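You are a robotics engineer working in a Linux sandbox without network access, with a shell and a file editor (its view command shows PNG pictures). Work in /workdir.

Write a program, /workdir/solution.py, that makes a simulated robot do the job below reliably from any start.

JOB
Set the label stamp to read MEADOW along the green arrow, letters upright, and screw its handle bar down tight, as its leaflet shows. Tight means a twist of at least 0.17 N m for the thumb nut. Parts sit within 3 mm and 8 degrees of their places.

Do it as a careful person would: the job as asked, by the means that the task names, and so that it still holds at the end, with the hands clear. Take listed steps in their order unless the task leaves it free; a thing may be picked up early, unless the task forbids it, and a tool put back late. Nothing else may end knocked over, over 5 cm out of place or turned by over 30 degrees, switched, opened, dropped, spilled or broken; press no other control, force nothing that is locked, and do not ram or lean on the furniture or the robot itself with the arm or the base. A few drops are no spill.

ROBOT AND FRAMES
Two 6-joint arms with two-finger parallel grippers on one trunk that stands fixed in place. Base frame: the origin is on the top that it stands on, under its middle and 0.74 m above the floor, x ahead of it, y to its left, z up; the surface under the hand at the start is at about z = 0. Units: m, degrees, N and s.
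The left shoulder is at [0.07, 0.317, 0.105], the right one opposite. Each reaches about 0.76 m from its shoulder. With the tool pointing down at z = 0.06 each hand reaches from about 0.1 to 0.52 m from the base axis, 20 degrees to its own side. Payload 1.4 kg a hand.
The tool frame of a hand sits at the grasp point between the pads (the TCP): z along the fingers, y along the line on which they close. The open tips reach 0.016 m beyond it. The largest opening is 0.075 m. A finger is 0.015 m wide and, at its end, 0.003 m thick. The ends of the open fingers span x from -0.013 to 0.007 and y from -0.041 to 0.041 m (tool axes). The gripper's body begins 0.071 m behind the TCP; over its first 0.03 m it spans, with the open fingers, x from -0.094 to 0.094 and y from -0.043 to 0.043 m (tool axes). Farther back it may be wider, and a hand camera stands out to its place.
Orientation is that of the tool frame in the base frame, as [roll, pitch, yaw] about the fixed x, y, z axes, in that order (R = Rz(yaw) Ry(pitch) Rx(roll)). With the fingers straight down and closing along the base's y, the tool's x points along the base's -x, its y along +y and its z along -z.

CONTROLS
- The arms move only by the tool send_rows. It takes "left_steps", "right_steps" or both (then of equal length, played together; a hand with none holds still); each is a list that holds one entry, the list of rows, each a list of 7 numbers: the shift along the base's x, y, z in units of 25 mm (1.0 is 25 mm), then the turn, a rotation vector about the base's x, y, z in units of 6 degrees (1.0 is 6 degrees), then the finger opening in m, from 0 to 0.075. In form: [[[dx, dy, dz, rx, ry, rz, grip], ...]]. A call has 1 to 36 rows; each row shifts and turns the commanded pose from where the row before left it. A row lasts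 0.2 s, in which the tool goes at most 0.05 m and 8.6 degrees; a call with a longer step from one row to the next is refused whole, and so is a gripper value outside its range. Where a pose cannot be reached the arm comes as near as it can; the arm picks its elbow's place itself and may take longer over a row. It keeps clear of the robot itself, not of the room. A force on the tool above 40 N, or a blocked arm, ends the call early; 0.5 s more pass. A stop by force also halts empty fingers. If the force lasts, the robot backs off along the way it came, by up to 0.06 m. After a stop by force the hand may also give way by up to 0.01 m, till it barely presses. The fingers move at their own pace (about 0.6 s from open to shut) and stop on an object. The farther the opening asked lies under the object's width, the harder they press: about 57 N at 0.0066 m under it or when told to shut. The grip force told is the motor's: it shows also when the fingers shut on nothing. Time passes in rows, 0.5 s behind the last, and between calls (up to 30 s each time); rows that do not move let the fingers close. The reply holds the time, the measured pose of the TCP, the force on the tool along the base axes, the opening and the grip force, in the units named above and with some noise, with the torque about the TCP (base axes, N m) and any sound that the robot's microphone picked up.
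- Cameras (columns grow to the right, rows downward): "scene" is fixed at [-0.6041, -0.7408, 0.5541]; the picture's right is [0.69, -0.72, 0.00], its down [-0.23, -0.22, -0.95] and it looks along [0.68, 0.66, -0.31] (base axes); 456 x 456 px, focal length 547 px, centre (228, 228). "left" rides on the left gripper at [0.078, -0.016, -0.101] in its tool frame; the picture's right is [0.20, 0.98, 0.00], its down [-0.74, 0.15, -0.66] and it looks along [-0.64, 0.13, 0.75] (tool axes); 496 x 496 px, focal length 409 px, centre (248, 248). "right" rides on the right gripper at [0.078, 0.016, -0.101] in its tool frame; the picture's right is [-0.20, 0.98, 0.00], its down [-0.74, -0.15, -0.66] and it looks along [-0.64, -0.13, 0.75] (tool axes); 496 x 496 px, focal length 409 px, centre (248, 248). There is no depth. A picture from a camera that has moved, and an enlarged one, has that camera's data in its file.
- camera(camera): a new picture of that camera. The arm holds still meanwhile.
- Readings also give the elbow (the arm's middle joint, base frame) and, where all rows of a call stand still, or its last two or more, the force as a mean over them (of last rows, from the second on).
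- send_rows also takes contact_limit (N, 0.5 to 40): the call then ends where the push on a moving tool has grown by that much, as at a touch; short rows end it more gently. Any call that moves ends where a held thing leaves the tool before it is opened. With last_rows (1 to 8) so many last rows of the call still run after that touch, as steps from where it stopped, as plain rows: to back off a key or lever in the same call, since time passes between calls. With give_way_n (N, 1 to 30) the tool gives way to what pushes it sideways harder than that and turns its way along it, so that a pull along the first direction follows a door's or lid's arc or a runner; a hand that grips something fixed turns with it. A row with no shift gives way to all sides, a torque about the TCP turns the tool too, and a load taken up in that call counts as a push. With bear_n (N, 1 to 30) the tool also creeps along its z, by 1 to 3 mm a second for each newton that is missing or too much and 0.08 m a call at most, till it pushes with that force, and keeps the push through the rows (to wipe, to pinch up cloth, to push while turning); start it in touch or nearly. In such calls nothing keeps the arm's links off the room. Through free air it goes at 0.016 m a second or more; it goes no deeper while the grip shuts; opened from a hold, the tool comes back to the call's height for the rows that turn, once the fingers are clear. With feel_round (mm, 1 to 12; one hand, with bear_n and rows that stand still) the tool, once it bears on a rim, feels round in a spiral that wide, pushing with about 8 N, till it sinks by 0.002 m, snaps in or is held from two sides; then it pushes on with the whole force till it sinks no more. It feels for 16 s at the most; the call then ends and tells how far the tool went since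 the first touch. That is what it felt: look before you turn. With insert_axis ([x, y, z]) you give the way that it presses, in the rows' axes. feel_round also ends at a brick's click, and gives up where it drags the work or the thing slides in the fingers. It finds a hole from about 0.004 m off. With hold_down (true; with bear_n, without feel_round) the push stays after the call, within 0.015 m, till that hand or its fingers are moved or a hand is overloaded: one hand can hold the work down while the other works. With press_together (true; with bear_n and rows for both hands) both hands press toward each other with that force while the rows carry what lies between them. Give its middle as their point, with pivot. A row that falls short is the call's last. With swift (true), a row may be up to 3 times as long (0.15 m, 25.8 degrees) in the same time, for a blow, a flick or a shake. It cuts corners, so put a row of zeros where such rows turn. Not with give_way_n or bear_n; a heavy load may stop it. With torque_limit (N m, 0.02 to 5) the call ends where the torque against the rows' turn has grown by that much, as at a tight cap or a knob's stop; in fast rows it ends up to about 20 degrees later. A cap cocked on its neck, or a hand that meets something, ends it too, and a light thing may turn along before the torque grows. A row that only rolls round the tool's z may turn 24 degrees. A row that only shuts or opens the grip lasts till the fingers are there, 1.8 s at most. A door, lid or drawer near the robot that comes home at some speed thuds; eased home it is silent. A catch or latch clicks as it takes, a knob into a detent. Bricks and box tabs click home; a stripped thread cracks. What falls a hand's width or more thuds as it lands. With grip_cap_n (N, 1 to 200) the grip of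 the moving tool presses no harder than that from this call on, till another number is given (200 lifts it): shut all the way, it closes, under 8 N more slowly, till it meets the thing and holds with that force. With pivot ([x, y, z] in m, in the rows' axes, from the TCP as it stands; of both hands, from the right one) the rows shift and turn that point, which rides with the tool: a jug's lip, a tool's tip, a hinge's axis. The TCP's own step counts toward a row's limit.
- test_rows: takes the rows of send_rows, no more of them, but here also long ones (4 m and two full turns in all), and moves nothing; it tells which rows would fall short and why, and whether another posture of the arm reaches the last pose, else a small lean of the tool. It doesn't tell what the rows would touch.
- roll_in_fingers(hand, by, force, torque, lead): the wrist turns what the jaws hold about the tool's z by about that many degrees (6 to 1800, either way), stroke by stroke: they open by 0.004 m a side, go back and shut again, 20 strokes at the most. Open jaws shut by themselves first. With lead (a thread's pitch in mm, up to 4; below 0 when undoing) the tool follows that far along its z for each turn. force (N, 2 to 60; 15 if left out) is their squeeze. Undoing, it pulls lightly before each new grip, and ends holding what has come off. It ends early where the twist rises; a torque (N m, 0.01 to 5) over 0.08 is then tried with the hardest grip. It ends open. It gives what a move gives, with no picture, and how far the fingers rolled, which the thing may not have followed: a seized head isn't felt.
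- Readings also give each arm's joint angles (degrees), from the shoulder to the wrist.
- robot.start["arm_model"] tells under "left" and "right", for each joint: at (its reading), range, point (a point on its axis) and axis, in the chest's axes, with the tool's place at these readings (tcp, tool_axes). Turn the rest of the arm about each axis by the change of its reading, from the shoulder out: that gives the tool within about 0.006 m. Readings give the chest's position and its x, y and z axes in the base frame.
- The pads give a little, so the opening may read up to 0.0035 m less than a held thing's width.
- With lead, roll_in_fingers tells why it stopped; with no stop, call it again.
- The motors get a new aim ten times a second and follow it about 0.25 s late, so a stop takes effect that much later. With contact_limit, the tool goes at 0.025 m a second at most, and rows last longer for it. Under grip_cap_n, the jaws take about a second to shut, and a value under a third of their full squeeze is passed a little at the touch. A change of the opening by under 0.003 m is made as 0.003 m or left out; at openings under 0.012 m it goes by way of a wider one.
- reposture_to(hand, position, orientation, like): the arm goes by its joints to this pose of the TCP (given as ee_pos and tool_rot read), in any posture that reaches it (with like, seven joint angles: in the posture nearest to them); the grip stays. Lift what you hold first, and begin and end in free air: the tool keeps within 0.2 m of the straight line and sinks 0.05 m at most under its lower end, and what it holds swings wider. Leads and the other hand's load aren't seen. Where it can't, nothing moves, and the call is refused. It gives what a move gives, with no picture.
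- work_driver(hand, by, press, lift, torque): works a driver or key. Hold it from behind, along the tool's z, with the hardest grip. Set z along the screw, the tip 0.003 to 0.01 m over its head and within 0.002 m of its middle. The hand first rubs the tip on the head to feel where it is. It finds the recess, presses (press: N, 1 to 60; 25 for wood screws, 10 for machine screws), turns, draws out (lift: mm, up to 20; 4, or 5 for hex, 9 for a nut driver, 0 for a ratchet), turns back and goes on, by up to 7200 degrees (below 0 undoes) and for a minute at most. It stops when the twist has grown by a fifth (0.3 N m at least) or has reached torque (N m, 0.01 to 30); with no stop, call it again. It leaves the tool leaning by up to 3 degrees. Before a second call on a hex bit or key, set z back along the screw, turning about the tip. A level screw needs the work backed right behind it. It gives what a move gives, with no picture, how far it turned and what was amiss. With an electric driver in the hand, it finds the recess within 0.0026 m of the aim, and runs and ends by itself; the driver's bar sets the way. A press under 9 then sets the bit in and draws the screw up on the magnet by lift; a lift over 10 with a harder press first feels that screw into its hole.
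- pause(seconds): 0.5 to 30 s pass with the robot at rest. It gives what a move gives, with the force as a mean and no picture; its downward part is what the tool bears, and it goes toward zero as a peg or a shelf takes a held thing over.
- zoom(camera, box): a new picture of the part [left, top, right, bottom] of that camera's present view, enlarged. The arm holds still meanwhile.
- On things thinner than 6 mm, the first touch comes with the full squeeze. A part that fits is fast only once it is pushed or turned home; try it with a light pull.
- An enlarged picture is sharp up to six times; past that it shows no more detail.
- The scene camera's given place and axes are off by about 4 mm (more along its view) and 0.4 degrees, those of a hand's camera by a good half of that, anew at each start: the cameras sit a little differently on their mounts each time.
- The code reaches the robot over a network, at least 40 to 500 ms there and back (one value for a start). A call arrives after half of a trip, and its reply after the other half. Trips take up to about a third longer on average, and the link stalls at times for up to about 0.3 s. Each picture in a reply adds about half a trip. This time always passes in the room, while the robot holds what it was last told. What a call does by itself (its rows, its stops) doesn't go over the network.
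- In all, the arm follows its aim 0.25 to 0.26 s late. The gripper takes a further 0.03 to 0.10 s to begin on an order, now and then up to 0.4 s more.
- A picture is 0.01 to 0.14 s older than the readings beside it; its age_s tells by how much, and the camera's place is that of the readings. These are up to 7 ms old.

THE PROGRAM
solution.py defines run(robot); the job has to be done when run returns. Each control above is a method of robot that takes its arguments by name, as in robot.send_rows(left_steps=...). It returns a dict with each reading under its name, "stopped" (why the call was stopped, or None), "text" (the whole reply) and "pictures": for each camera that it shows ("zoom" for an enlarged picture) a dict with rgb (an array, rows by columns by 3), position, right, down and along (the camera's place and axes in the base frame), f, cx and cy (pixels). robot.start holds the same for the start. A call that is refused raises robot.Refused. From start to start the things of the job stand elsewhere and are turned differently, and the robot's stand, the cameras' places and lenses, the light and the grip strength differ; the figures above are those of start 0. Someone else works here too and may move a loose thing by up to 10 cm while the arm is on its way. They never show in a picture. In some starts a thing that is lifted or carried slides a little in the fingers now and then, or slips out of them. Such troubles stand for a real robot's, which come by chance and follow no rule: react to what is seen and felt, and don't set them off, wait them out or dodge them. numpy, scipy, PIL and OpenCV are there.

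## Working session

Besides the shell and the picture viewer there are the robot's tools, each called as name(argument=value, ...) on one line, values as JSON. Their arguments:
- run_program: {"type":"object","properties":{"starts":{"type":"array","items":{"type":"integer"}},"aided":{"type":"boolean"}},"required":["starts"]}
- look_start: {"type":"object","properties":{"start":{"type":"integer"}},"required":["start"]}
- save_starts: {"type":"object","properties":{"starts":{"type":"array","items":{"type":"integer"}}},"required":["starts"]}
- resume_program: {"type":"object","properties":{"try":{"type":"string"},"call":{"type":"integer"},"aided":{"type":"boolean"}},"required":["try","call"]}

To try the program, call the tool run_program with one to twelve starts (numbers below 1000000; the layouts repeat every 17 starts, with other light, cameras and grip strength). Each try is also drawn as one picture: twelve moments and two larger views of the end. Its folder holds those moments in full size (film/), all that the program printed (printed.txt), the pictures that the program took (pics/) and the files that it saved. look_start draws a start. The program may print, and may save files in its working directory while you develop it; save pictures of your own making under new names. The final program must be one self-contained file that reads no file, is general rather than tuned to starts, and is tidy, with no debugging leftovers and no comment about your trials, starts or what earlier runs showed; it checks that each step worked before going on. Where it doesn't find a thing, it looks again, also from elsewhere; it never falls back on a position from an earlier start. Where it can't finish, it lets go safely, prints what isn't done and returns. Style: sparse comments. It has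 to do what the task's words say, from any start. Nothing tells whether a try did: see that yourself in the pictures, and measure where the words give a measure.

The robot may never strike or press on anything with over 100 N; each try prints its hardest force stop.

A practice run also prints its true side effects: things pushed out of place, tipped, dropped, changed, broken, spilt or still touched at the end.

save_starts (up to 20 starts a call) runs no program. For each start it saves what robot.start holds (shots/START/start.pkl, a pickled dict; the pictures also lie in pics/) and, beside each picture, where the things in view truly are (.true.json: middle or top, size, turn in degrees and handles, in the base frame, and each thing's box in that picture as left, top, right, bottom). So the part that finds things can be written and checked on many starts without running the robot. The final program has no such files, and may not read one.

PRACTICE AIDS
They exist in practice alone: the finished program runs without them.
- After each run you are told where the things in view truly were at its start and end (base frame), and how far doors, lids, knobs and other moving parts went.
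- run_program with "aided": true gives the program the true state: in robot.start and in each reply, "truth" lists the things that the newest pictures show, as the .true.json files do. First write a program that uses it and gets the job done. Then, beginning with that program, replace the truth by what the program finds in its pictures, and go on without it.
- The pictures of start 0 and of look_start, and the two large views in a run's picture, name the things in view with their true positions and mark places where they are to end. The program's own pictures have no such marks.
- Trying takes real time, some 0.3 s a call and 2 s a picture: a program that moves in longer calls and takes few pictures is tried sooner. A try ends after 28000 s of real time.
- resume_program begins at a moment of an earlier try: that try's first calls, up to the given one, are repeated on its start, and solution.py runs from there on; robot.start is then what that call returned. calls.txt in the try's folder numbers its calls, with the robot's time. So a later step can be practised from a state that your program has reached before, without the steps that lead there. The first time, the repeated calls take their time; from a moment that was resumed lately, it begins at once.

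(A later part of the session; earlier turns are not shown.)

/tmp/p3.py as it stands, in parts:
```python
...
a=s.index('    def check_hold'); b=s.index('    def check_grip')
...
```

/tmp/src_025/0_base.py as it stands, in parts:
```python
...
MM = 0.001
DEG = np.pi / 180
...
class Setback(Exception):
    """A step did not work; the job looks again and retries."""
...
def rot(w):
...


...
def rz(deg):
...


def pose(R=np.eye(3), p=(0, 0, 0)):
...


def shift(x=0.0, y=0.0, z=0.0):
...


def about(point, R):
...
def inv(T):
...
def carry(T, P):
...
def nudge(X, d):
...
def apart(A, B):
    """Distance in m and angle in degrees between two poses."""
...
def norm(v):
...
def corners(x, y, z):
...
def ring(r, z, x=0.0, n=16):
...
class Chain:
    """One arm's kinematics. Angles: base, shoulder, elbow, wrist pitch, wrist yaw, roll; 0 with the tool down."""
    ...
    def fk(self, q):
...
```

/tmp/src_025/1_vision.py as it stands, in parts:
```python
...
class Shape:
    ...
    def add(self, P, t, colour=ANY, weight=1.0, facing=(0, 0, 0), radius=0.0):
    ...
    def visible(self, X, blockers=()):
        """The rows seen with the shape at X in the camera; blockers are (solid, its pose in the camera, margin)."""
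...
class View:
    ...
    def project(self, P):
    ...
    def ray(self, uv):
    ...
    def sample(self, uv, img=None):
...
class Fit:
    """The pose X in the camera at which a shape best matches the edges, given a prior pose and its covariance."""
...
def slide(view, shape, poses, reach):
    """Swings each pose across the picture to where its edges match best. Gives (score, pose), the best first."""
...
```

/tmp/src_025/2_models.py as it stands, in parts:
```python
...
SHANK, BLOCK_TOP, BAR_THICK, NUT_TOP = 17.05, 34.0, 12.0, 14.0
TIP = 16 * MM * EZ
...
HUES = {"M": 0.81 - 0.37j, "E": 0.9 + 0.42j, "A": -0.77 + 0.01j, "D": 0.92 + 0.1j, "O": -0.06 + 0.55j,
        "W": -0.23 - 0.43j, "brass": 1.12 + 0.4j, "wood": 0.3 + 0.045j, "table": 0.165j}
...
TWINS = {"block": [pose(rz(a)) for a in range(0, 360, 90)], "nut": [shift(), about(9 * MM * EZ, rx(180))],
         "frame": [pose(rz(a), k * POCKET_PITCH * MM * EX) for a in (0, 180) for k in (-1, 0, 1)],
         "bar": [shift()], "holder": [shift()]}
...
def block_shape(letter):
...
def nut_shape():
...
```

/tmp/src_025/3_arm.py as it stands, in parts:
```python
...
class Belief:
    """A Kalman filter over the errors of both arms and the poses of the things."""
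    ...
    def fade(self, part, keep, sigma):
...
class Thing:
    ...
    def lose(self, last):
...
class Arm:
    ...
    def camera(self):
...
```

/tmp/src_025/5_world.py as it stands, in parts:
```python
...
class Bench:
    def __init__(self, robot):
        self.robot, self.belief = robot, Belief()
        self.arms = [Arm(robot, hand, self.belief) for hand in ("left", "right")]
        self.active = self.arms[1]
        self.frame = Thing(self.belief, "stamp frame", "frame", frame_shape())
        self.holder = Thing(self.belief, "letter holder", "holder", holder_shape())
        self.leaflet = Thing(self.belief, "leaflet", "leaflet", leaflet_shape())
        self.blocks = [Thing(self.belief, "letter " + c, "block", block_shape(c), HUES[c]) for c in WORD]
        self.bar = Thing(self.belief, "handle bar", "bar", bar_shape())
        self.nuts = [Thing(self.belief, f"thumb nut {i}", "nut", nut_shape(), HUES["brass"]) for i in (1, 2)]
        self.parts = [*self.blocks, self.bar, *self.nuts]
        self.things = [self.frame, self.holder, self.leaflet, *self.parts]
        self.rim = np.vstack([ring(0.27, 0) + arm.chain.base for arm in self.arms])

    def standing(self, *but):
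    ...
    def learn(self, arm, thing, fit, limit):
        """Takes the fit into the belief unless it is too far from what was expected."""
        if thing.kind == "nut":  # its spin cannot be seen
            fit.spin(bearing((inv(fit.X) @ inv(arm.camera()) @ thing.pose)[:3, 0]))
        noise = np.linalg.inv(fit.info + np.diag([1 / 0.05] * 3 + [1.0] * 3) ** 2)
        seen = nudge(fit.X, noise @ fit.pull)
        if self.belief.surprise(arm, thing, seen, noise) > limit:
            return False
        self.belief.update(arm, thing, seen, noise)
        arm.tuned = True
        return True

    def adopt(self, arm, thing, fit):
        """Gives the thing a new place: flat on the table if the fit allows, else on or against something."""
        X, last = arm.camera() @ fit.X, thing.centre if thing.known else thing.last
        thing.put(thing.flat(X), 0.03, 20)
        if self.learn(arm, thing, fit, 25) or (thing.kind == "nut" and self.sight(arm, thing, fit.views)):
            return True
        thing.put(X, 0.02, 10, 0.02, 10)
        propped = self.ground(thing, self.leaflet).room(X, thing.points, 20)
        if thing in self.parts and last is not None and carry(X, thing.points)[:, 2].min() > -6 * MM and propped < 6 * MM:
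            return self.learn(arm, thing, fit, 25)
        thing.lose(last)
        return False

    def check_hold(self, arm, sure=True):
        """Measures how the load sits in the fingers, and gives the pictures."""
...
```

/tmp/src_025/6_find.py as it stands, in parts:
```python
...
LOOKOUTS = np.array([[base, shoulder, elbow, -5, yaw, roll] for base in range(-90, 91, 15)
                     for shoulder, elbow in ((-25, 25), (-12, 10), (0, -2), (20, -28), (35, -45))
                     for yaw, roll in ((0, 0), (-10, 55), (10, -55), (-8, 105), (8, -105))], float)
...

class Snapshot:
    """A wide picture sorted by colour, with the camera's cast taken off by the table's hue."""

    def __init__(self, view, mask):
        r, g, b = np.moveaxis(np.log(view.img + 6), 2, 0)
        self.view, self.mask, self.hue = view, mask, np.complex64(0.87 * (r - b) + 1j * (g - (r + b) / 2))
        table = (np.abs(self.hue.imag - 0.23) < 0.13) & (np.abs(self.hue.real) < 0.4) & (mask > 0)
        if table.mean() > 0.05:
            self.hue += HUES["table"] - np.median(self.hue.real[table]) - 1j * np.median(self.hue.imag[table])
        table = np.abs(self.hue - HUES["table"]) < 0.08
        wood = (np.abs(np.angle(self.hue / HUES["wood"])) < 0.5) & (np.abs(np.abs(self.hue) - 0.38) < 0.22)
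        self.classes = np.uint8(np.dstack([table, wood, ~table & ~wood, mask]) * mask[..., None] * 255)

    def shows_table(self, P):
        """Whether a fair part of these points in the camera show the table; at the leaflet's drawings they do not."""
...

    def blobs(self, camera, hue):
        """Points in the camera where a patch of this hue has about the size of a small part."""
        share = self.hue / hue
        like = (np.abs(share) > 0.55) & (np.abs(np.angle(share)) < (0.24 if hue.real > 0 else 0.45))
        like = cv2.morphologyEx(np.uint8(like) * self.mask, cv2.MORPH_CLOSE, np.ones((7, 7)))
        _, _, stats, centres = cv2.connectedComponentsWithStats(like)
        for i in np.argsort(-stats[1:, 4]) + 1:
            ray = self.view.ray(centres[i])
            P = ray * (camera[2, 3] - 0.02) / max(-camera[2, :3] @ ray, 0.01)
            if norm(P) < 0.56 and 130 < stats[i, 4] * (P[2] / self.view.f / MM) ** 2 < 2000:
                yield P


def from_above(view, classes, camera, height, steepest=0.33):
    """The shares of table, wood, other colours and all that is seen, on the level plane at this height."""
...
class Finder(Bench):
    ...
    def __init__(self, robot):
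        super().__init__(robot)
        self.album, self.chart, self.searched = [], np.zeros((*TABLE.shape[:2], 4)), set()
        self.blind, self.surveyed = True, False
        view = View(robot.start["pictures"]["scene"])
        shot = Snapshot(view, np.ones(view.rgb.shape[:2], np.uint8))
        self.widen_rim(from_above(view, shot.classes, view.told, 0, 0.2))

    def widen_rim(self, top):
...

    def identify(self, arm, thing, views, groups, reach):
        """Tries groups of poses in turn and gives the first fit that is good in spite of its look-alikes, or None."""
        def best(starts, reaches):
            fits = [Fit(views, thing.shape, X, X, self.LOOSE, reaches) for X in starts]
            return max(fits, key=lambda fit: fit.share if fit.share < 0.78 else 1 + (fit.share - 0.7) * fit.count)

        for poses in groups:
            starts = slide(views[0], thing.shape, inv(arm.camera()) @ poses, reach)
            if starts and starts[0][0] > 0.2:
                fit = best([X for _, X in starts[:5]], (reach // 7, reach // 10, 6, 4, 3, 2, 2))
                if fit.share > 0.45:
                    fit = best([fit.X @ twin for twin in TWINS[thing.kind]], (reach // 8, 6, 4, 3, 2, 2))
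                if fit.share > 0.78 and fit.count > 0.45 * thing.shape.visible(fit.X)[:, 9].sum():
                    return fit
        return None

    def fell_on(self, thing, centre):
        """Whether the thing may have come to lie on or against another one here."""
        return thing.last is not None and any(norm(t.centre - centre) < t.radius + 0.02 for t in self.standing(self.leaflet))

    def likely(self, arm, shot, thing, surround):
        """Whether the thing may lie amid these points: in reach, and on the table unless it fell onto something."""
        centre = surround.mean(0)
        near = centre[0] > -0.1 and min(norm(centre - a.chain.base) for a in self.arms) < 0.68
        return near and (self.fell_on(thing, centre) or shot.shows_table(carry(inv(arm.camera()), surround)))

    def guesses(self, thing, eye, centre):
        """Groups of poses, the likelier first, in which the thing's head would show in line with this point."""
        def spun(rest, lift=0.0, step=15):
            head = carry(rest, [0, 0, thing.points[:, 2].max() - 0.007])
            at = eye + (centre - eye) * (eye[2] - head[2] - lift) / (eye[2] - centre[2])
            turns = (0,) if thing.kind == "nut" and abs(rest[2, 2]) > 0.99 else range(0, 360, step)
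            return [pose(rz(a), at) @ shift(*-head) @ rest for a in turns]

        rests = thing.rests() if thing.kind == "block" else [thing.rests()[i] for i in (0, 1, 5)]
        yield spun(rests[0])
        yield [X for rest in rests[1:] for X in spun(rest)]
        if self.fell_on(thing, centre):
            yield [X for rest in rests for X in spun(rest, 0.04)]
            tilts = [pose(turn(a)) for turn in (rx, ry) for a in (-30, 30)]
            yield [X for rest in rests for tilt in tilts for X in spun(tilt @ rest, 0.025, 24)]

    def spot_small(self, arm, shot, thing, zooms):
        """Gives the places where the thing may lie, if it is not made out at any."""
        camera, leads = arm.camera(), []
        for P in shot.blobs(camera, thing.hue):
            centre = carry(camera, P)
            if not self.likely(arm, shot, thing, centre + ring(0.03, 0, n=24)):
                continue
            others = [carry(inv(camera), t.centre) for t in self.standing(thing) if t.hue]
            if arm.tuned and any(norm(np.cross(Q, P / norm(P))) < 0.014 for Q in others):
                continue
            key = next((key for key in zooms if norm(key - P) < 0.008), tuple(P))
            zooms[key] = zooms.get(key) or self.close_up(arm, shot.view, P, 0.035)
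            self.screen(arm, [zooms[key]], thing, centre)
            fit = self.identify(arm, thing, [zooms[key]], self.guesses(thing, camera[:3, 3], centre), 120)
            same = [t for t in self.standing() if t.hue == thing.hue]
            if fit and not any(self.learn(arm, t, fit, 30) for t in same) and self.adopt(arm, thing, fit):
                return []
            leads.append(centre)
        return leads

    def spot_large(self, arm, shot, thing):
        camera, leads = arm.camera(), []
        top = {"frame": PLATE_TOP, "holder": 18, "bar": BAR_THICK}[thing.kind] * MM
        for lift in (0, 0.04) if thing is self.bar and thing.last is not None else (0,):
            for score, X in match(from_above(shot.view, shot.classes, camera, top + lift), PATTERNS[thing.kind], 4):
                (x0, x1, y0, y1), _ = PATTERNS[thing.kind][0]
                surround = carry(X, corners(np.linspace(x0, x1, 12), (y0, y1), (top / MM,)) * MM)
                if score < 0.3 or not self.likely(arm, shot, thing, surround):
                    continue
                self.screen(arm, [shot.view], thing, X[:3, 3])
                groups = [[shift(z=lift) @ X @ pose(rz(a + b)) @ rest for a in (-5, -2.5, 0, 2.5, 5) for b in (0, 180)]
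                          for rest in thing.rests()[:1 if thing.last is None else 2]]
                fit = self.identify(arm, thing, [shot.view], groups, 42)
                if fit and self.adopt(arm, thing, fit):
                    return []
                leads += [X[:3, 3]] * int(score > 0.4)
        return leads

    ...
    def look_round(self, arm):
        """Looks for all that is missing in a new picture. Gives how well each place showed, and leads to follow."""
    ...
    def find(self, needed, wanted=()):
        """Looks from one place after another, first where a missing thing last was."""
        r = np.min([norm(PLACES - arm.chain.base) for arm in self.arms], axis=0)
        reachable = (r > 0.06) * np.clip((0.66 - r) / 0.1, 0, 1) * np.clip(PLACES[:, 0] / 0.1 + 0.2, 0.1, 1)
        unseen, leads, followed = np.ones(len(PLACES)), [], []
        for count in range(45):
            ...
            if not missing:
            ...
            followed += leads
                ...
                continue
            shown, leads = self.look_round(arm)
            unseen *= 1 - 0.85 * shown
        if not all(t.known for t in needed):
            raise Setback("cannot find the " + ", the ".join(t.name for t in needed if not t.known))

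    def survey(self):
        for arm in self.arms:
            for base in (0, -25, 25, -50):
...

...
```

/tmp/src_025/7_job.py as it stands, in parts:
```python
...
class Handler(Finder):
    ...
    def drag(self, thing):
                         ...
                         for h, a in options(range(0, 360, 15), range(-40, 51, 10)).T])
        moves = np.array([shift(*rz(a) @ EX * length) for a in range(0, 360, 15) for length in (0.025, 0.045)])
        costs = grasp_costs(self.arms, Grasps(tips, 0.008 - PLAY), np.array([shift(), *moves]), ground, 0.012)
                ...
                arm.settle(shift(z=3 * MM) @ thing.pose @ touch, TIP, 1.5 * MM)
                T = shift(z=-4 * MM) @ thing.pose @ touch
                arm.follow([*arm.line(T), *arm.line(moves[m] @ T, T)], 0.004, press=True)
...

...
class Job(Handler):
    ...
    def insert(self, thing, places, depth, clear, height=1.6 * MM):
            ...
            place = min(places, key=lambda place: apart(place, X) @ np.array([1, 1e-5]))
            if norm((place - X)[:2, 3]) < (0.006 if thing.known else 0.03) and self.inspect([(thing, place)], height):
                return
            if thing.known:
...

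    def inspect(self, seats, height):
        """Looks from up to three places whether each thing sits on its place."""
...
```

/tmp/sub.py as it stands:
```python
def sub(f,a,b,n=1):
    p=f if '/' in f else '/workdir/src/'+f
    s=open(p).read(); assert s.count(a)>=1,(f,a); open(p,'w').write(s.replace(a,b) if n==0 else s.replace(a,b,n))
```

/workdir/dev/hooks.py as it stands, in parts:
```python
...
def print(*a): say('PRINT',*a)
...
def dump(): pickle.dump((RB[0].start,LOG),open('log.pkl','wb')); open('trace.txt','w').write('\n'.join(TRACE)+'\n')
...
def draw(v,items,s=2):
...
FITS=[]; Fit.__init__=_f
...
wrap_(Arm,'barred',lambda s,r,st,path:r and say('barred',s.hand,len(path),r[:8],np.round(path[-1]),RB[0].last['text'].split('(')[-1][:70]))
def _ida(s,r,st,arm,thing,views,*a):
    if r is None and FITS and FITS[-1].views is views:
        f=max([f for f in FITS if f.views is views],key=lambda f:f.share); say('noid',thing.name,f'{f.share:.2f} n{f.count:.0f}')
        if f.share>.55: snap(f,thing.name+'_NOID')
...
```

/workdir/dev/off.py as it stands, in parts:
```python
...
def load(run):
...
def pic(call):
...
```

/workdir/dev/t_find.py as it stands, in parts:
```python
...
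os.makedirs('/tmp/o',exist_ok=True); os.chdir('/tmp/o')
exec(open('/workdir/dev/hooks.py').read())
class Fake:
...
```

View /workdir/p.png

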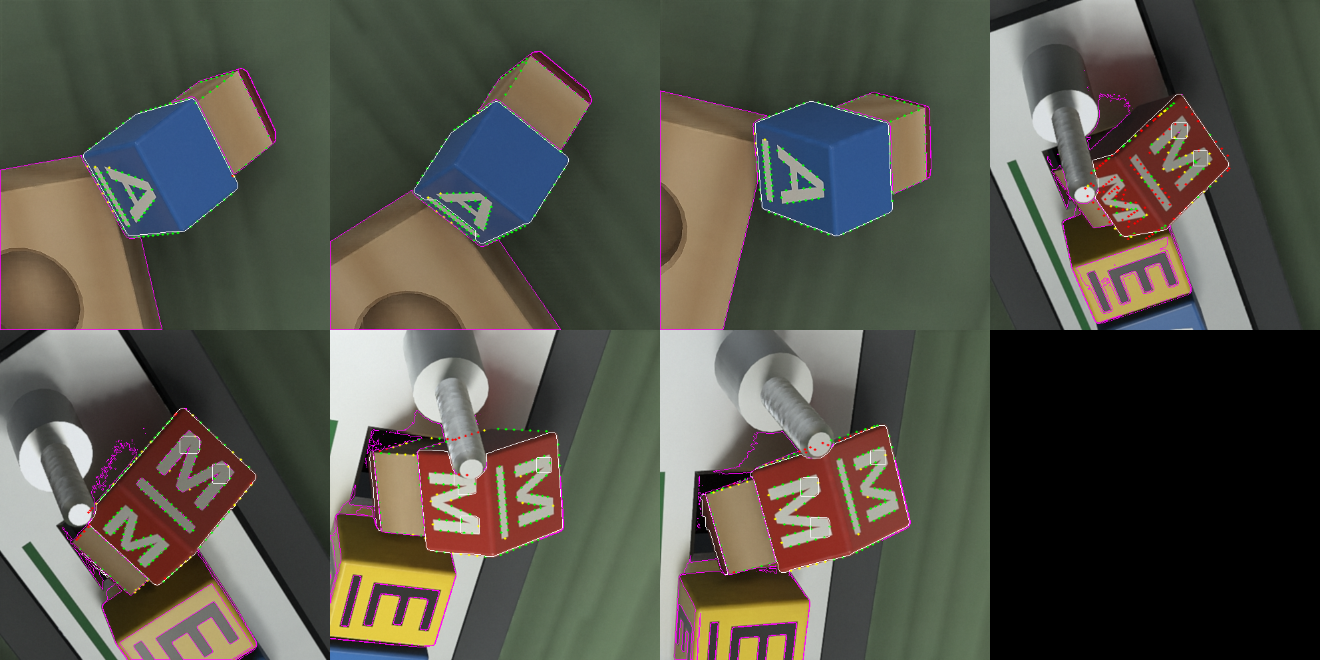

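```bash
cd /workdir; cat > /tmp/p1.py <<'EOF'
exec(open('/tmp/sub.py').read())
sub('6_find.py','''    def blobs(self, camera, hue):
        """Points in the camera where a patch of this hue has about the size of a small part."""
        share = self.hue / hue
        like = (np.abs(share) > 0.55) & (np.abs(np.angle(share)) < (0.24 if hue.real > 0 else 0.45))
        like = cv2.morphologyEx(np.uint8(like) * self.mask, cv2.MORPH_CLOSE, np.ones((7, 7)))
        _, _, stats, centres = cv2.connectedComponentsWithStats(like)
''','''    def like(self, hue):
        share = self.hue / hue
        return self.mask & (np.abs(share) > 0.55) & (np.abs(np.angle(share)) < (0.24 if hue.real > 0 else 0.45))

    def blobs(self, camera, hue):
        """Points in the camera where a patch of this hue has about the size of a small part."""
        like = cv2.morphologyEx(self.like(hue), cv2.MORPH_CLOSE, np.ones((7, 7)))
        _, _, stats, centres = cv2.connectedComponentsWithStats(like)
''')
sub('6_find.py','''                yield P

''','''                yield P

    def tumbled(self, thing, P):
        """Poses of any tilt near P in the camera, whose outline best matches the largest patch of the thing's hue."""
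        like = cv2.morphologyEx(self.like(thing.hue), cv2.MORPH_OPEN, np.ones((3, 3)))
        count, patches, stats, _ = cv2.connectedComponentsWithStats(cv2.morphologyEx(like, cv2.MORPH_CLOSE, np.ones((21, 21))))
        if count < 2:
            return []
        patch, ways = patches == 1 + stats[1:, 4].argmax(), ring(1, 0, n=24)[:, :2]
        extent = (np.argwhere(patch)[:, ::-1] @ ways.T).max(0)
        middle = extent @ ways / 12
        extent -= ways @ middle
        head, shank = OUTLINES[thing.kind]
        turned = (head - head.mean(0)) @ TUMBLES.swapaxes(1, 2)
        reach = ((self.view.project(turned + P) - self.view.project(P)) @ ways.T).max(1)
        reach -= reach @ ways @ ways.T / 12
        scale = reach @ extent / norm(reach) ** 2
        at = self.view.ray(middle) * norm(P) / scale[:, None] - TUMBLES @ head.mean(0)
        wood = self.view.sample(self.view.project(shank @ TUMBLES.swapaxes(1, 2) + at[:, None]),
                                np.float32(np.where(patch, 0.5, self.classes[..., 1] / 255)))
        cost = 10 * norm(reach * scale[:, None] - extent) / extent.mean() + (np.log(scale) / 0.15) ** 2 - 3 * wood.mean(1)
        return [pose(TUMBLES[i], at[i]) for i in np.argsort(cost)[:200]]

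''')
sub('6_find.py','''

class Snapshot:''','''
# Small things in any position: the corners of the coloured part, and points that do not show the table.
OUTLINES = {"block": (corners((-10, 10), (-12, 12), (SHANK, BLOCK_TOP)) * MM, corners((-5, 5), (-5, 5), (3, 8, 13)) * MM),
            "nut": (np.r_[ring(7.5, 0, n=8), ring(12.3, 4, n=12), ring(12.3, NUT_TOP, n=12)] * MM, ring(5, 9) * MM)}
TUMBLES = Rotation.random(15000, random_state=0).as_matrix()


class Snapshot:''')
EOF
python3 /tmp/p1.py
cat > dev/t_tilt4.py <<'EOF'
exec(open('/workdir/dev/off.py').read())
import os
if not os.path.exists('/tmp/zooms.pkl'):
    Z=[]
    for run in sorted(glob.glob('/workdir/runs/02[45]_*')):
        st,L,C=load(run); last=None
        for e in L:
            if e[0]=='call': last=e
            if e[0]=='learn' and e[10] and last[2]=='zoom' and e[3].split()[0] in('letter','thumb') and 'holder' not in e[3] and e[9]>.85:
                p=pic(last); v=View(p); P=carry(e[7],[0,0,.02])
                if abs(v.size[0]/2/v.f*P[2]-.035)<.009 and norm(v.project(P)-v.size/2)<80 and P[2]>.2: Z.append((os.path.basename(run),last[1],e[3],{**p,'rgb':cv2.imencode('.png',p['rgb'])[1]},e[7],e[12]))
    pickle.dump(Z,open('/tmp/zooms.pkl','wb'))
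Z=pickle.load(open('/tmp/zooms.pkl','rb')); print(len(Z))
B=Belief(); LOOSE=Finder.LOOSE
def best(views,shape,starts,reaches):
    fits=[Fit(views,shape,X,X,LOOSE,reaches) for X in starts]
    return max(fits,key=lambda fit: fit.share if fit.share<0.78 else 1+(fit.share-0.7)*fit.count)
res=Counter(); ims=[]; rng=np.random.default_rng(0)
kind=sys.argv[1]; Z=[z for z in Z if ('nut' in z[2])==(kind=='nut')]
Z=[z for z in Z if z[5][2,2]<.9]+[z for z in Z if z[5][2,2]>=.9][::int(sys.argv[2])]
for run,n,name,p,X,W in Z:
    v=View({**p,'rgb':cv2.imdecode(p['rgb'],1)}); c=name[-1]
    t=Thing(B,name,'nut',nut_shape(),HUES['brass']) if 'nut' in name else Thing(B,name,'block',block_shape(c),HUES[c])
    P=v.ray(v.size/2)*norm(carry(X,t.middle))*rng.uniform(.95,1.12)
    shot=Snapshot(v,np.ones(v.rgb.shape[:2],np.uint8))
    t0=time.time()
    starts=slide(v,t.shape,shot.tumbled(t,P),int(sys.argv[3]))
    fit=best([v],t.shape,[Y for _,Y in starts[:int(sys.argv[4])]],(17,12,6,4,3,2,2))
    fit=best([v],t.shape,[fit.X@w for w in TWINS[t.kind]],(15,6,4,3,2,2))
    d=norm(carry(X,t.middle)-carry(fit.X,t.middle)); a=np.degrees(np.arccos(min(1,X[:3,2]@fit.X[:3,2])))
    r='ok' if fit.share>.78 and d<.012 and a<10 else 'WRONG' if fit.share>.78 else 'miss'
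    res[c if kind!='nut' else 'nut',r]+=1
    if r!='ok':
        print(run,n,name,r,f'{fit.share:.2f} n{fit.count:.0f} d{d/MM:.0f} a{a:.0f} up{W[2,2]:.1f} {time.time()-t0:.1f}s')
        im=draw(v,[(t.shape,fit.X)],1); cv2.drawContours(im,cv2.findContours(np.uint8(shot.like(t.hue)),cv2.RETR_LIST,1)[0],-1,(255,255,255),1); ims.append(cv2.resize(im,(260,260)))
print(sorted(res.items()))
ims=ims[:15]
while len(ims)%5 or not ims: ims.append(np.zeros((260,260,3),np.uint8))
cv2.imwrite(f'/workdir/p_{kind}.png',np.vstack([np.hstack(ims[k:k+5]) for k in range(0,len(ims),5)]))
EOF
python3 dev/t_tilt4.py nut 1000 28 5 | head -1; (timeout 500 python3 dev/t_tilt4.py nut 2 28 5 > /tmp/a.txt 2>&1 &  timeout 500 python3 dev/t_tilt4.py block 2 28 5 > /tmp/b.txt 2>&1; wait); cat /tmp/a.txt /tmp/b.txt
```

```text
139
139
024_start77 824 thumb nut 1 miss 0.73 n85 d6 a23 up1.0 2.2s
025_start90 531 thumb nut 1 WRONG 0.82 n85 d10 a18 up1.0 1.9s
[(('nut', 'WRONG'), 1), (('nut', 'miss'), 1), (('nut', 'ok'), 10)]
139
024_start77 309 letter E miss 0.63 n68 d7 a33 up-1.0 1.9s
024_start77 377 letter E WRONG 0.84 n96 d3 a13 up-0.0 1.6s
024_start82 144 letter E WRONG 0.88 n94 d4 a16 up-0.0 1.7s
025_start96 1248 letter M miss 0.65 n78 d29 a30 up-0.0 1.6s
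024_start72 433 letter E miss 0.77 n163 d2 a6 up1.0 1.8s
024_start77 699 letter E WRONG 0.92 n68 d15 a151 up1.0 1.6s
024_start77 703 letter W WRONG 0.96 n116 d7 a24 up1.0 1.6s
024_start82 216 letter O WRONG 0.92 n104 d11 a14 up1.0 1.7s
025_start86 169 letter D miss 0.76 n120 d3 a7 up1.0 1.7s
[(('A', 'ok'), 7), (('D', 'miss'), 1), (('D', 'ok'), 9), (('E', 'WRONG'), 3), (('E', 'miss'), 2), (('E', 'ok'), 15), (('M', 'miss'), 1), (('M', 'ok'), 28), (('O', 'WRONG'), 1), (('O', 'ok'), 9), (('W', 'WRONG'), 1), (('W', 'ok'), 6)]
```

View /workdir/p_block.png

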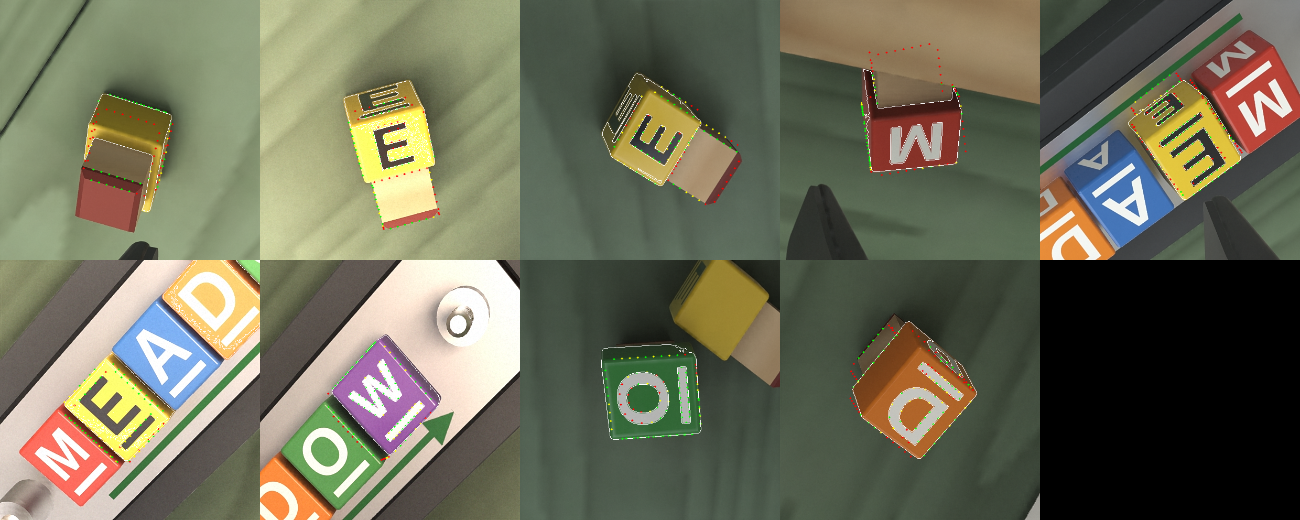

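View /workdir/p_nut.png

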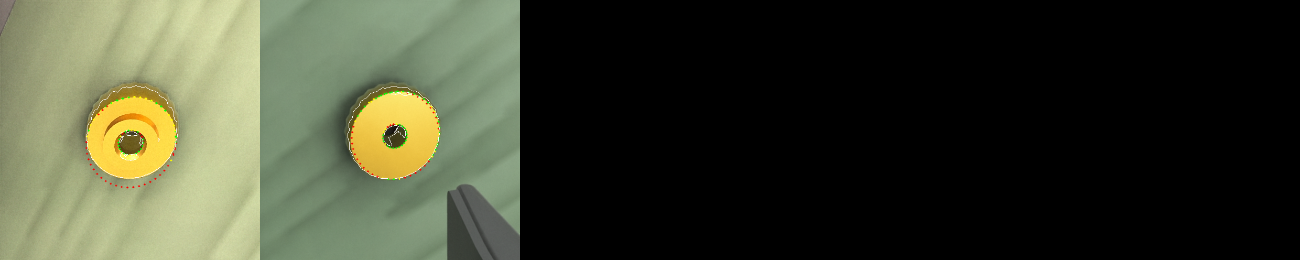

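```bash
cd /workdir; python3 - <<'EOF'
exec(open('/tmp/sub.py').read())
sub('/workdir/dev/t_tilt4.py','''    d=norm(carry(X''','''    if fit.share>.55:
        sw=[about(carry(fit.X,t.middle),rot(w*a*DEG))@fit.X for a in (10,20) for w in ring(1,0,n=6)]
        fit=best([v],t.shape,[fit.X]+[Y for _,Y in slide(v,t.shape,sw,40)[:int(sys.argv[5])]],(12,6,4,3,2,2))
    d=norm(carry(X''')
EOF
(timeout 500 python3 dev/t_tilt4.py nut 1 28 5 5 > /tmp/a.txt 2>&1 &  timeout 500 python3 dev/t_tilt4.py block 2 28 5 5 > /tmp/b.txt 2>&1; wait); cat /tmp/a.txt /tmp/b.txt
```

```text
139
025_start90 531 thumb nut 1 WRONG 0.84 n86 d10 a18 up1.0 2.2s
[(('nut', 'WRONG'), 1), (('nut', 'ok'), 18)]
139
024_start77 309 letter E miss 0.74 n68 d7 a33 up-1.0 2.1s
024_start82 144 letter E WRONG 0.90 n94 d4 a16 up-0.0 2.0s
025_start96 1248 letter M miss 0.64 n78 d29 a30 up-0.0 1.7s
024_start77 699 letter E WRONG 0.95 n87 d18 a148 up1.0 2.0s
024_start77 701 letter D WRONG 0.90 n96 d5 a11 up1.0 1.9s
[(('A', 'ok'), 7), (('D', 'WRONG'), 1), (('D', 'ok'), 9), (('E', 'WRONG'), 2), (('E', 'miss'), 1), (('E', 'ok'), 17), (('M', 'miss'), 1), (('M', 'ok'), 28), (('O', 'ok'), 10), (('W', 'ok'), 7)]
```

```bash
cd /workdir; cat > /tmp/dr.py <<'EOF'
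exec(open('/workdir/dev/off.py').read())
for run in ('025_start87','025_start90','025_start96'):
    st,L,C=load('/workdir/runs/'+run); K={h:Chain(st,h) for h in('left','right')}
    for i,e in enumerate(L):
        if e[0]=='follow' and e[7].get('press') and e[6]==(0.004,) and C[e[1]][4][e[2]+'_grip_width']<0.012:
            h=e[2]; a,g,b=(carry(K[h].fk(q),TIP)/MM for q in e[3:6])
            print(run,e[1],h,'from',a.round(1),'goal-from',(g-a).round(1),'end-from',(b-a).round(1),'F',C[e[1]][4][h+'_contact_force'],C[e[1]-1][4].get(h+'_contact_force'),'q',e[5].round())
EOF
python3 /tmp/dr.py; grep -h "drag" runs/025_start{87,90,96}/printed.txt
```

```text
025_start87 127 left from [254.3  19.9  38.5] goal-from [-23.7  37.8  -7.1] end-from [-24.1  33.9  -5.4] F [0.4, -2.1, -0.2] None q [-45.   6.  26. -34.  -3.  90.]
025_start87 143 right from [ 277.9 -221.5   16.6] goal-from [-1.  26.6 -6.5] end-from [ 0.7 13.9 -2.5] F [-1.9, -3.9, 7.1] [0.0, -0.5, -0.3] q [ 17.   1.  35. -39.  -1. -41.]
025_start87 200 left from [437.3 182.9  36.3] goal-from [12.2 45.  -7. ] end-from [11.9 46.4 -7.4] F [-4.6, -0.7, -0.1] [-0.2, -0.2, 0.6] q [ -4.  30.  -5. -25.  -1.  78.]
025_start87 686 right from [ 486.8 -292.2   19.8] goal-from [-45.4  -0.7  -9.5] end-from [-31.5  -2.1  -3.3] F [4.3, 0.0, 2.9] [-0.5, -0.2, -0.7] q [  7.  24.   7. -37.   0.  83.]
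025_start90 111 left from [395.5  47.7  37.2] goal-from [18.4 18.5 -7.4] end-from [20.4 18.9 -1.5] F [-2.4, 1.3, 0.7] [0.9, -1.3, 1.4] q [-40.  34. -13. -22.   1. -93.]
025_start90 123 left from [225.1 138.   16.4] goal-from [-23.8  -1.5  -5.6] end-from [-14.1  -1.5  -1.3] F [2.2, -1.2, 2.8] None q [-57.  -1.  38. -38.   3. -45.]
025_start90 542 right from [ 225.9 -199.    16.9] goal-from [ 7.9 44.9 -6.4] end-from [ 2.9 33.6 -2.6] F [-1.5, -4.7, 5.9] [-0.3, 0.4, 0.5] q [ 34.   0.  36. -37.   2. -19.]
025_start96 83 right from [218.9  -0.8  38. ] goal-from [-22.6 -38.3  -6.6] end-from [-22.9 -37.   -5.9] F [1.2, 2.4, 0.6] None q [ 53.   7.  25. -34.   2. -78.]
025_start96 98 right from [449.2 -18.6  20.8] goal-from [-12.2 -43.6  -7.2] end-from [-13.1 -41.7 -10.2] F [2.9, 3.0, 0.1] [2.1, 1.2, 0.4] q [ 26.  38. -13. -26.   2. -97.]
025_start96 146 right from [ 373.2 -182.7   26.5] goal-from [  0.4 -45.8  -6.4] end-from [  2.8 -46.3  -3.7] F [2.2, 0.0, 0.0] None q [  4.  14.  19. -35.   2. -74.]
025_start96 1344 right from [ 381.3 -104.7   18.2] goal-from [-43.8 -10.7  -8.7] end-from [-42.5 -11.6 -10.8] F [2.7, 1.3, -0.8] None q [ 40.  16.  20. -38.   1.  84.]
drag letter W [ 0. -0.  1.] want [-23.  39.] got [-14.  26.] [-0.  1.  0.]
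drag thumb nut 2 [-0. -0.  1.] want [ 0. 25.] got [-1. 11.] [-0.  0.  1.]
drag letter O [-0. -0.  1.] want [11. 44.] got [ 2. 27.] [-1.  0.  0.]
drag letter W [ 0. -0.  1.] want [18. 18.] got [35.  7.] [ 0.  1. -0.]
drag thumb nut 2 [-0.  0.  1.] want [-25.   0.] got [-8. -0.] [-0. -0.  1.]
drag letter W [ 0. -0.  1.] want [-23. -39.] got [-20. -23.] [ 1. -0.  0.]
drag thumb nut 2 [ 0. -0.  1.] want [-12. -43.] got [ -4. -17.] [0.  0.7 0.7]
drag letter O [-0. -1. -0.] want [ -0. -45.] got [-0. -3.] [ 0.  -1.  -0.1]
```

```bash
cd /workdir; cat > /tmp/p2.py <<'EOF'
exec(open('/tmp/sub.py').read())
s=open('/workdir/src/6_find.py').read()
a=s.index('    def identify('); b=s.index('    def fell_on(')
s=s[:a]+'''    def identify(self, thing, view, groups):
        """Tries groups of poses in turn and gives the first fit that is good in spite of its look-alikes, or None.

        A group comes with the number of pixels by which its poses may be off.
        """
        def best(starts, *reaches):
            fits = [Fit([view], thing.shape, X, X, self.LOOSE, (*reaches, 6, 4, 3, 2, 2)) for X in starts]
            return max(fits, key=lambda fit: fit.share if fit.share < 0.78 else 1 + (fit.share - 0.7) * fit.count)

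        far = 17 if thing.hue else 6
        for poses, reach in groups:
            starts = slide(view, thing.shape, poses, reach)
            if starts and starts[0][0] > 0.2:
                fit = best([X for _, X in starts[:5]], far, 2 * far // 3)
                if fit.share > 0.45:
                    fit = best([fit.X @ twin for twin in TWINS[thing.kind]], far - 2)
                if 0.55 < fit.share < 0.95 and thing.hue and thing.last is not None:
                    swings = [about(carry(fit.X, thing.middle), rot(w * DEG)) @ fit.X for a in (10, 20) for w in ring(a, 0, n=6)]
                    fit = best([fit.X] + [X for _, X in slide(view, thing.shape, swings, 40)[:5]], 12)
                if fit.share > 0.78 and fit.count > 0.45 * thing.shape.visible(fit.X)[:, 9].sum():
                    return fit
        return None

'''+s[b:]
a=s.index('    def fell_on('); b=s.index('    def spot_small(')
s=s[:a]+'''    def likely(self, arm, shot, thing, surround):
        """Whether the thing may lie amid these points: in reach, and on the table unless it fell onto something."""
        centre = surround.mean(0)
        near = centre[0] > -0.1 and min(norm(centre - a.chain.base) for a in self.arms) < 0.68
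        fell = thing.last is not None and any(norm(t.centre - centre) < t.radius + 0.02 for t in self.standing(self.leaflet))
        return near and (fell or shot.shows_table(carry(inv(arm.camera()), surround)))

    def guesses(self, thing, camera, P, view):
        """Groups of poses in the camera, the likelier first, in which the thing's head would show in line with P."""
        def spun(rest):
            head, way = carry(rest, [0, 0, thing.points[:, 2].max() - 0.007]), camera[:3, :3] @ P
            at = camera[:3, 3] + way * (head[2] - camera[2, 3]) / way[2]
            turns = (0,) if thing.kind == "nut" and abs(rest[2, 2]) > 0.99 else range(0, 360, 15)
            return [inv(camera) @ pose(rz(a), at) @ shift(*-head) @ rest for a in turns]

        rests = thing.rests() if thing.kind == "block" else [thing.rests()[i] for i in (0, 1, 5)]
        yield spun(rests[0]), 120
        yield [X for rest in rests[1:] for X in spun(rest)], 120
        if thing.last is not None:
            yield Snapshot(view).tumbled(thing, P), 28

'''+s[b:]
open('/workdir/src/6_find.py','w').write(s)
sub('6_find.py','''self.identify(arm, thing, [zooms[key]], self.guesses(thing, camera[:3, 3], centre), 120)''','''self.identify(thing, zooms[key], self.guesses(thing, camera, P, zooms[key]))''')
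sub('6_find.py','''                groups = [[shift(z=lift) @ X @ pose(rz(a + b)) @ rest for a in (-5, -2.5, 0, 2.5, 5) for b in (0, 180)]
                          for rest in thing.rests()[:1 if thing.last is None else 2]]
                fit = self.identify(arm, thing, [shot.view], groups, 42)
''','''                turns = [inv(camera) @ shift(z=lift) @ X @ pose(rz(a + b)) for a in (-5, -2.5, 0, 2.5, 5) for b in (0, 180)]
                groups = [(turns @ shift(y=-rest[1, 3]) @ rest, 42) for rest in thing.rests()[:1 if thing.last is None else 2]]
                fit = self.identify(thing, shot.view, groups)
''')
sub('6_find.py','''    """A wide picture sorted by colour, with the camera's cast taken off by the table's hue."""

    def __init__(self, view, mask):
        r, g, b = np.moveaxis(np.log(view.img + 6), 2, 0)
''','''    """A picture sorted by colour, with the camera's cast taken off by the table's hue."""

    def __init__(self, view, mask=None):
        r, g, b = np.moveaxis(np.log(view.img + 6), 2, 0)
        mask = np.ones(r.shape, np.uint8) if mask is None else mask
''')
sub('6_find.py','''        shot = Snapshot(view, np.ones(view.rgb.shape[:2], np.uint8))
        self.widen_rim(from_above(view, shot.classes, view.told, 0, 0.2))''','''        self.widen_rim(from_above(view, Snapshot(view).classes, view.told, 0, 0.2))''')
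sub('6_find.py','(35, -45))','(31, -42))')
sub('7_job.py','for length in (0.025, 0.045)','for length in (0.035, 0.055)')
sub('7_job.py','T = shift(z=-4 * MM) @ thing.pose @ touch','T = shift(z=-7 * MM) @ thing.pose @ touch')
sub('7_job.py','''            if norm((place - X)[:2, 3]) < (0.006 if thing.known else 0.03) and self.inspect([(thing, place)], height):
''','''            off = norm((place - X)[:2, 3])
            if (off < 0.006 and apart(place, X)[1] < 15 if thing.known else off < 0.03) and self.inspect([(thing, place)], height):
''')
sub('/workdir/dev/hooks.py','''def _ida(s,r,st,arm,thing,views,*a):
    if r is None and FITS and FITS[-1].views is views:
        f=max([f for f in FITS if f.views is views],key=lambda f:f.share)''','''def _ida(s,r,st,thing,view,*a):
    if r is None and FITS and FITS[-1].views[0] is view:
        f=max([f for f in FITS if f.views[0] is view],key=lambda f:f.share)''')
EOF
python3 /tmp/p2.py; grep -n "bar\|lookout\|SETBACK\|STEP" runs/024_start77/trace.txt | cut -c1-130 | head -90
```

```text
1:[0 0s] INJECT plan {'letter E': 0.492018011074807, 'letter O': 0.872380184227907, 'handle bar': 0.1745884340683818, 'thumb nut 1
2:[0 0s] STEP survey
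5:[9 16s] lookout right [ 45.  -1.  -2.  -5. -10.  55.]
17:[13 16s] noid handle bar 0.56 n47
18:[16 30s] lookout right [ 45.  35. -45.  -5.  -8. 105.]
23:[17 30s] noid handle bar 0.52 n33
24:[17 30s] noid handle bar 0.66 n149
25:[17 30s] noid handle bar 0.55 n155
26:[20 38s] lookout right [ 60.  34. -42.  -5.  -8. 105.]
34:[23 38s] noid handle bar 0.00 n8
35:[23 38s] noid handle bar 0.57 n91
36:[23 38s] noid handle bar 0.43 n124
37:[26 47s] lookout right [ 60.  20. -29.  -5.  -8. 105.]
42:[27 47s] noid handle bar 0.56 n199
43:[27 47s] noid handle bar 0.33 n80
44:[27 47s] noid handle bar 0.30 n148
45:[30 56s] lookout right [ 60.  20. -28.  -5. -10.  55.]
55:[33 56s] noid handle bar 0.53 n200
56:[33 56s] noid handle bar 0.63 n210
57:[36 66s] lookout right [ 75.  -1.  -1.  -5. -10.  55.]
65:[38 66s] noid handle bar 0.42 n103
66:[41 75s] lookout right [ 30. -12.  10.  -5. -11.  55.]
76:[43 75s] noid handle bar 1.00 n24
77:[46 83s] lookout right [ 45. -11.  10.  -5. -10.  55.]
87:[47 83s] noid handle bar 0.52 n127
88:[47 83s] noid handle bar 0.53 n135
89:[50 93s] lookout right [-30. -12.  10.  -5. -11.  55.]
90:[57 106s] lookout left [  0. -12.  10.  -5.  -0.  -0.]
93:[62 114s] lookout left [-15. -13.  11.  -5.  -0.   0.]
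98:[63 114s] noid handle bar 0.52 n96
99:[63 114s] noid handle bar 0.17 n61
100:[63 114s] noid handle bar 0.34 n167
101:[66 121s] lookout left [-30. -11.  10.  -5.   0.  -0.]
109:[67 121s] noid handle bar 0.49 n193
110:[67 121s] noid handle bar 0.50 n147
111:[70 129s] lookout left [-44. -12.  10.  -5.  -0.  -0.]
118:[71 129s] noid handle bar 0.33 n63
119:[71 129s] noid handle bar 0.24 n206
120:[74 138s] lookout left [-45. -11.  10.  -5.  10. -55.]
128:[75 138s] noid handle bar 0.66 n128
129:[75 138s] noid handle bar 0.28 n169
130:[78 145s] lookout left [-30. -13.  10.  -5.  10. -56.]
140:[79 145s] noid handle bar 0.30 n203
141:[79 145s] noid handle bar 0.52 n212
142:[82 153s] lookout left [-45.   0.  -2.  -5.  10. -55.]
150:[83 153s] noid handle bar 0.45 n137
151:[86 162s] lookout left [-45.  -1.  -2.  -5.   0.  -0.]
158:[87 162s] noid handle bar 0.53 n62
159:[90 169s] lookout left [-60.   1.  -2.  -5.  -0.   0.]
166:[91 169s] noid handle bar 0.15 n88
167:[94 176s] lookout left [-30.  -1.  -2.  -5.   0.   0.]
173:[95 176s] noid handle bar 0.45 n43
174:[95 176s] noid handle bar 0.61 n98
175:[98 185s] lookout left [-30.   0.  -2.  -5. -10.  55.]
180:[99 185s] noid handle bar 0.51 n158
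181:[99 185s] noid handle bar 0.51 n69
182:[99 185s] noid handle bar 0.36 n174
183:[102 192s] lookout left [-30. -13.  10.  -5. -10.  55.]
190:[103 192s] noid handle bar 0.62 n156
191:[103 192s] noid handle bar 0.38 n39
192:[106 200s] lookout left [-15. -11.  10.  -5. -10.  55.]
197:[107 200s] noid handle bar 0.28 n140
198:[107 200s] noid handle bar 0.55 n53
199:[110 207s] lookout left [-15.   0.  -1.  -5. -10.  55.]
204:[111 207s] noid handle bar 0.53 n78
205:[111 207s] noid handle bar 0.00 n10
206:[111 207s] noid handle bar 0.25 n58
207:[114 215s] lookout left [-45.  19. -27.  -5. -10.  55.]
212:[115 215s] noid handle bar 0.18 n124
213:[118 223s] lookout left [-45.  20. -27.  -5.  -8. 105.]
222:[119 223s] noid handle bar 0.41 n48
223:[119 223s] noid handle bar 0.32 n41
224:[119 223s] noid handle bar 0.31 n92
225:[122 231s] lookout left [-60.  20. -28.  -5.  -8. 105.]
235:[123 231s] noid handle bar 0.48 n155
236:[123 231s] noid handle bar 0.29 n61
237:[126 244s] lookout left [-60.  20. -28.  -5.  10. -55.]
242:[130 252s] lookout left [ -60.   20.  -29.   -5.    8. -105.]
247:[134 260s] lookout left [ -30.   20.  -28.   -5.    8. -105.]
255:[135 260s] noid handle bar 0.42 n92
256:[135 260s] noid handle bar 0.26 n19
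257:[138 268s] lookout left [ -45.   21.  -29.   -5.    8. -105.]
264:[139 268s] noid handle bar 0.30 n43
265:[142 276s] lookout left [ -45.    0.   -3.   -5.    8. -105.]
272:[143 276s] noid handle bar 0.00 n4
273:[143 276s] noid handle bar 0.19 n40
274:[146 284s] lookout left [ -15.    1.   -2.   -5.    8. -105.]
284:[147 284s] noid handle bar 0.61 n178
285:[147 284s] noid handle bar 0.39 n182
286:[147 284s] noid handle bar 0.51 n61
```

```bash
cd /workdir; cat > /tmp/p3.py <<'EOF'
exec(open('/tmp/sub.py').read())
sub('5_world.py','''        seen = nudge(fit.X, noise @ fit.pull)
''','''        seen = nudge(fit.X, noise @ fit.pull)
        noise[3, 3] += (3 * DEG) ** 2 * (thing.kind == "bar")  # its roll is easily misjudged
''')
sub('5_world.py','''        thing.lose(last)
        return False
''','''        thing.lose(last)
        self.refused.add(thing)
        return False
''')
sub('5_world.py','''        self.active = self.arms[1]
''','''        self.active, self.refused = self.arms[1], set()
''')
sub('6_find.py','''            shown, leads = self.look_round(arm)
            unseen *= 1 - 0.85 * shown
''','''            shown, leads = self.look_round(arm)
            unseen *= 1 - 0.85 * shown
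            if not self.surveyed and sum(not thing.known for thing in self.refused) > 2:
                self.forget()
''')
sub('6_find.py','''    def survey(self):
''','''    def forget(self):
        """Starts afresh, since an early sighting must have been wrong."""
        for thing in (self.frame, self.holder, *self.parts):
            thing.lose(None)
        for arm in self.arms:
            self.belief.fade(arm.part, 0, arm.DOUBT)
            arm.tuned = False
        self.refused, self.searched = set(), set()
        raise Setback("the sightings contradict each other")

    def survey(self):
''')
EOF
python3 /tmp/p3.py; ./build.sh x6; timeout 550 python3 dev/t_find.py 025_start86:47 024_start77:60 2>&1 | tail; grep "see \|ADOPT" /tmp/o/trace025_start86:47.txt | cut -c1-120 | head -30
```

```text
2034 solution.py
025_start86:47 37s frame 10mm -1 | holder 10mm 179 | leaflet 11mm -1 | M 11mm -1 | E 12mm -2 | A 8mm -1 | D 12mm -0 | letter O MISSING | W 7mm -0 | bar 15mm -1 | 1 8mm -153 | 2 10mm 134
rss 505
024_start77:60 44s frame 10mm 1 | holder 13mm -179 | leaflet 13mm 1 | M 16mm 1 | E 10mm 1 | A 14mm 1 | D 12mm 2 | O 16mm 1 | W 11mm 0 | handle bar MISSING | 1 11mm -73 | 2 6mm -142
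rss 505
[3 0s] see r handle bar ok 0.95 n92 [ 0.   2.3 -3.9  4.1 -0.  -0. ]
[3 0s] ADOPT handle bar True [ 0.35 -0.33  0.03] [-0.  0.  1.] 144
[12 0s] see r thumb nut 1 ok 0.94 n93 [ 0.   0.6  1.6  4.5 -0.1 -0. ]
[12 0s] ADOPT thumb nut 1 True [ 0.2  -0.19  0.01] [0. 0. 1.] 0
[12 0s] see r thumb nut 1 FAIL 0.99 n93 [127.6  60.4   1.8   0.7   0.1  -0.1]
[12 0s] see r thumb nut 2 ok 0.99 n93 [-0.   0.1  1.8  0.7  0.1 -0. ]
[12 0s] ADOPT thumb nut 2 True [ 0.33 -0.13  0.01] [-0.  0.  1.] 0
[12 0s] see r stamp frame ok 0.90 n337 [-0.1 -0.   1.7 -0.2  0.5  0. ]
[12 0s] ADOPT stamp frame True [0.36 0.04 0.04] [-0. -0.  1.] -94
[18 0s] see r stamp frame ok 0.86 n283 [ 3.2  3.2 -1.  -0.2 -0.1 -0.1]
[18 0s] see r thumb nut 1 ok 0.88 n93 [ 0.7  0.2 -0.5  0.1  0.1  2. ]
[18 0s] see r thumb nut 2 ok 0.96 n94 [ 0.   0.2 -0.6  0.2 -0.   4.2]
[24 0s] see r stamp frame ok 0.91 n198 [-3.8 -0.4  3.8  0.2  0.7 -0.3]
[24 0s] see r letter M ok 1.00 n123 [ 0.   0.  -2.   0.1 -0.1 -0. ]
[24 0s] ADOPT letter M True [ 0.45 -0.02  0.02] [ 0. -0.  1.] 79
[24 0s] see r letter E ok 0.88 n132 [ 0.  -0.2  1.4 -0.5 -0.1 -0. ]
[24 0s] ADOPT letter E True [0.49 0.27 0.02] [ 0. -0.  1.] 83
[24 0s] see r letter D ok 1.00 n131 [-0.   0.1  0.1  0.3  0.   0. ]
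[24 0s] ADOPT letter D True [0.48 0.21 0.02] [-0.  0.  1.] 166
[31 0s] see r stamp frame ok 0.88 n316 [-0.3  0.4  0.3  0.   0.1 -0.1]
[31 0s] see r letter M ok 0.99 n126 [ 0.5 -0.1 -0.1 -0.  -0.1 -0.2]
[31 0s] see r letter E ok 0.95 n120 [-0.2 -0.2  0.3 -0.1 -0.1 -0. ]
[31 0s] see r letter D ok 0.92 n132 [ 0.1  0.5  0.3 -0.   0.  -0.1]
[31 0s] see r letter holder ok 1.00 n69 [ 0.6  0.1  4.7  0.5 -3.7 -0. ]
[31 0s] ADOPT letter holder True [0.34 0.29 0.01] [ 0. -0.  1.] 89
[37 0s] see r stamp frame ok 0.90 n236 [-2.7 -1.6  1.9  0.1  0.5  0.1]
[37 0s] see r letter holder ok 1.00 n131 [ 0.   0.2  0.5  0.1 -0.   0. ]
[37 0s] see r letter D ok 0.93 n90 [-0.2  0.4 -0.3 -0.  -0.1 -0.3]
[37 0s] see r letter A ok 1.00 n120 [-0.2 -0.  -1.4 -0.1  0.6 -0. ]
[37 0s] ADOPT letter A True [0.24 0.22 0.02] [-0.  0.  1.] 68
```

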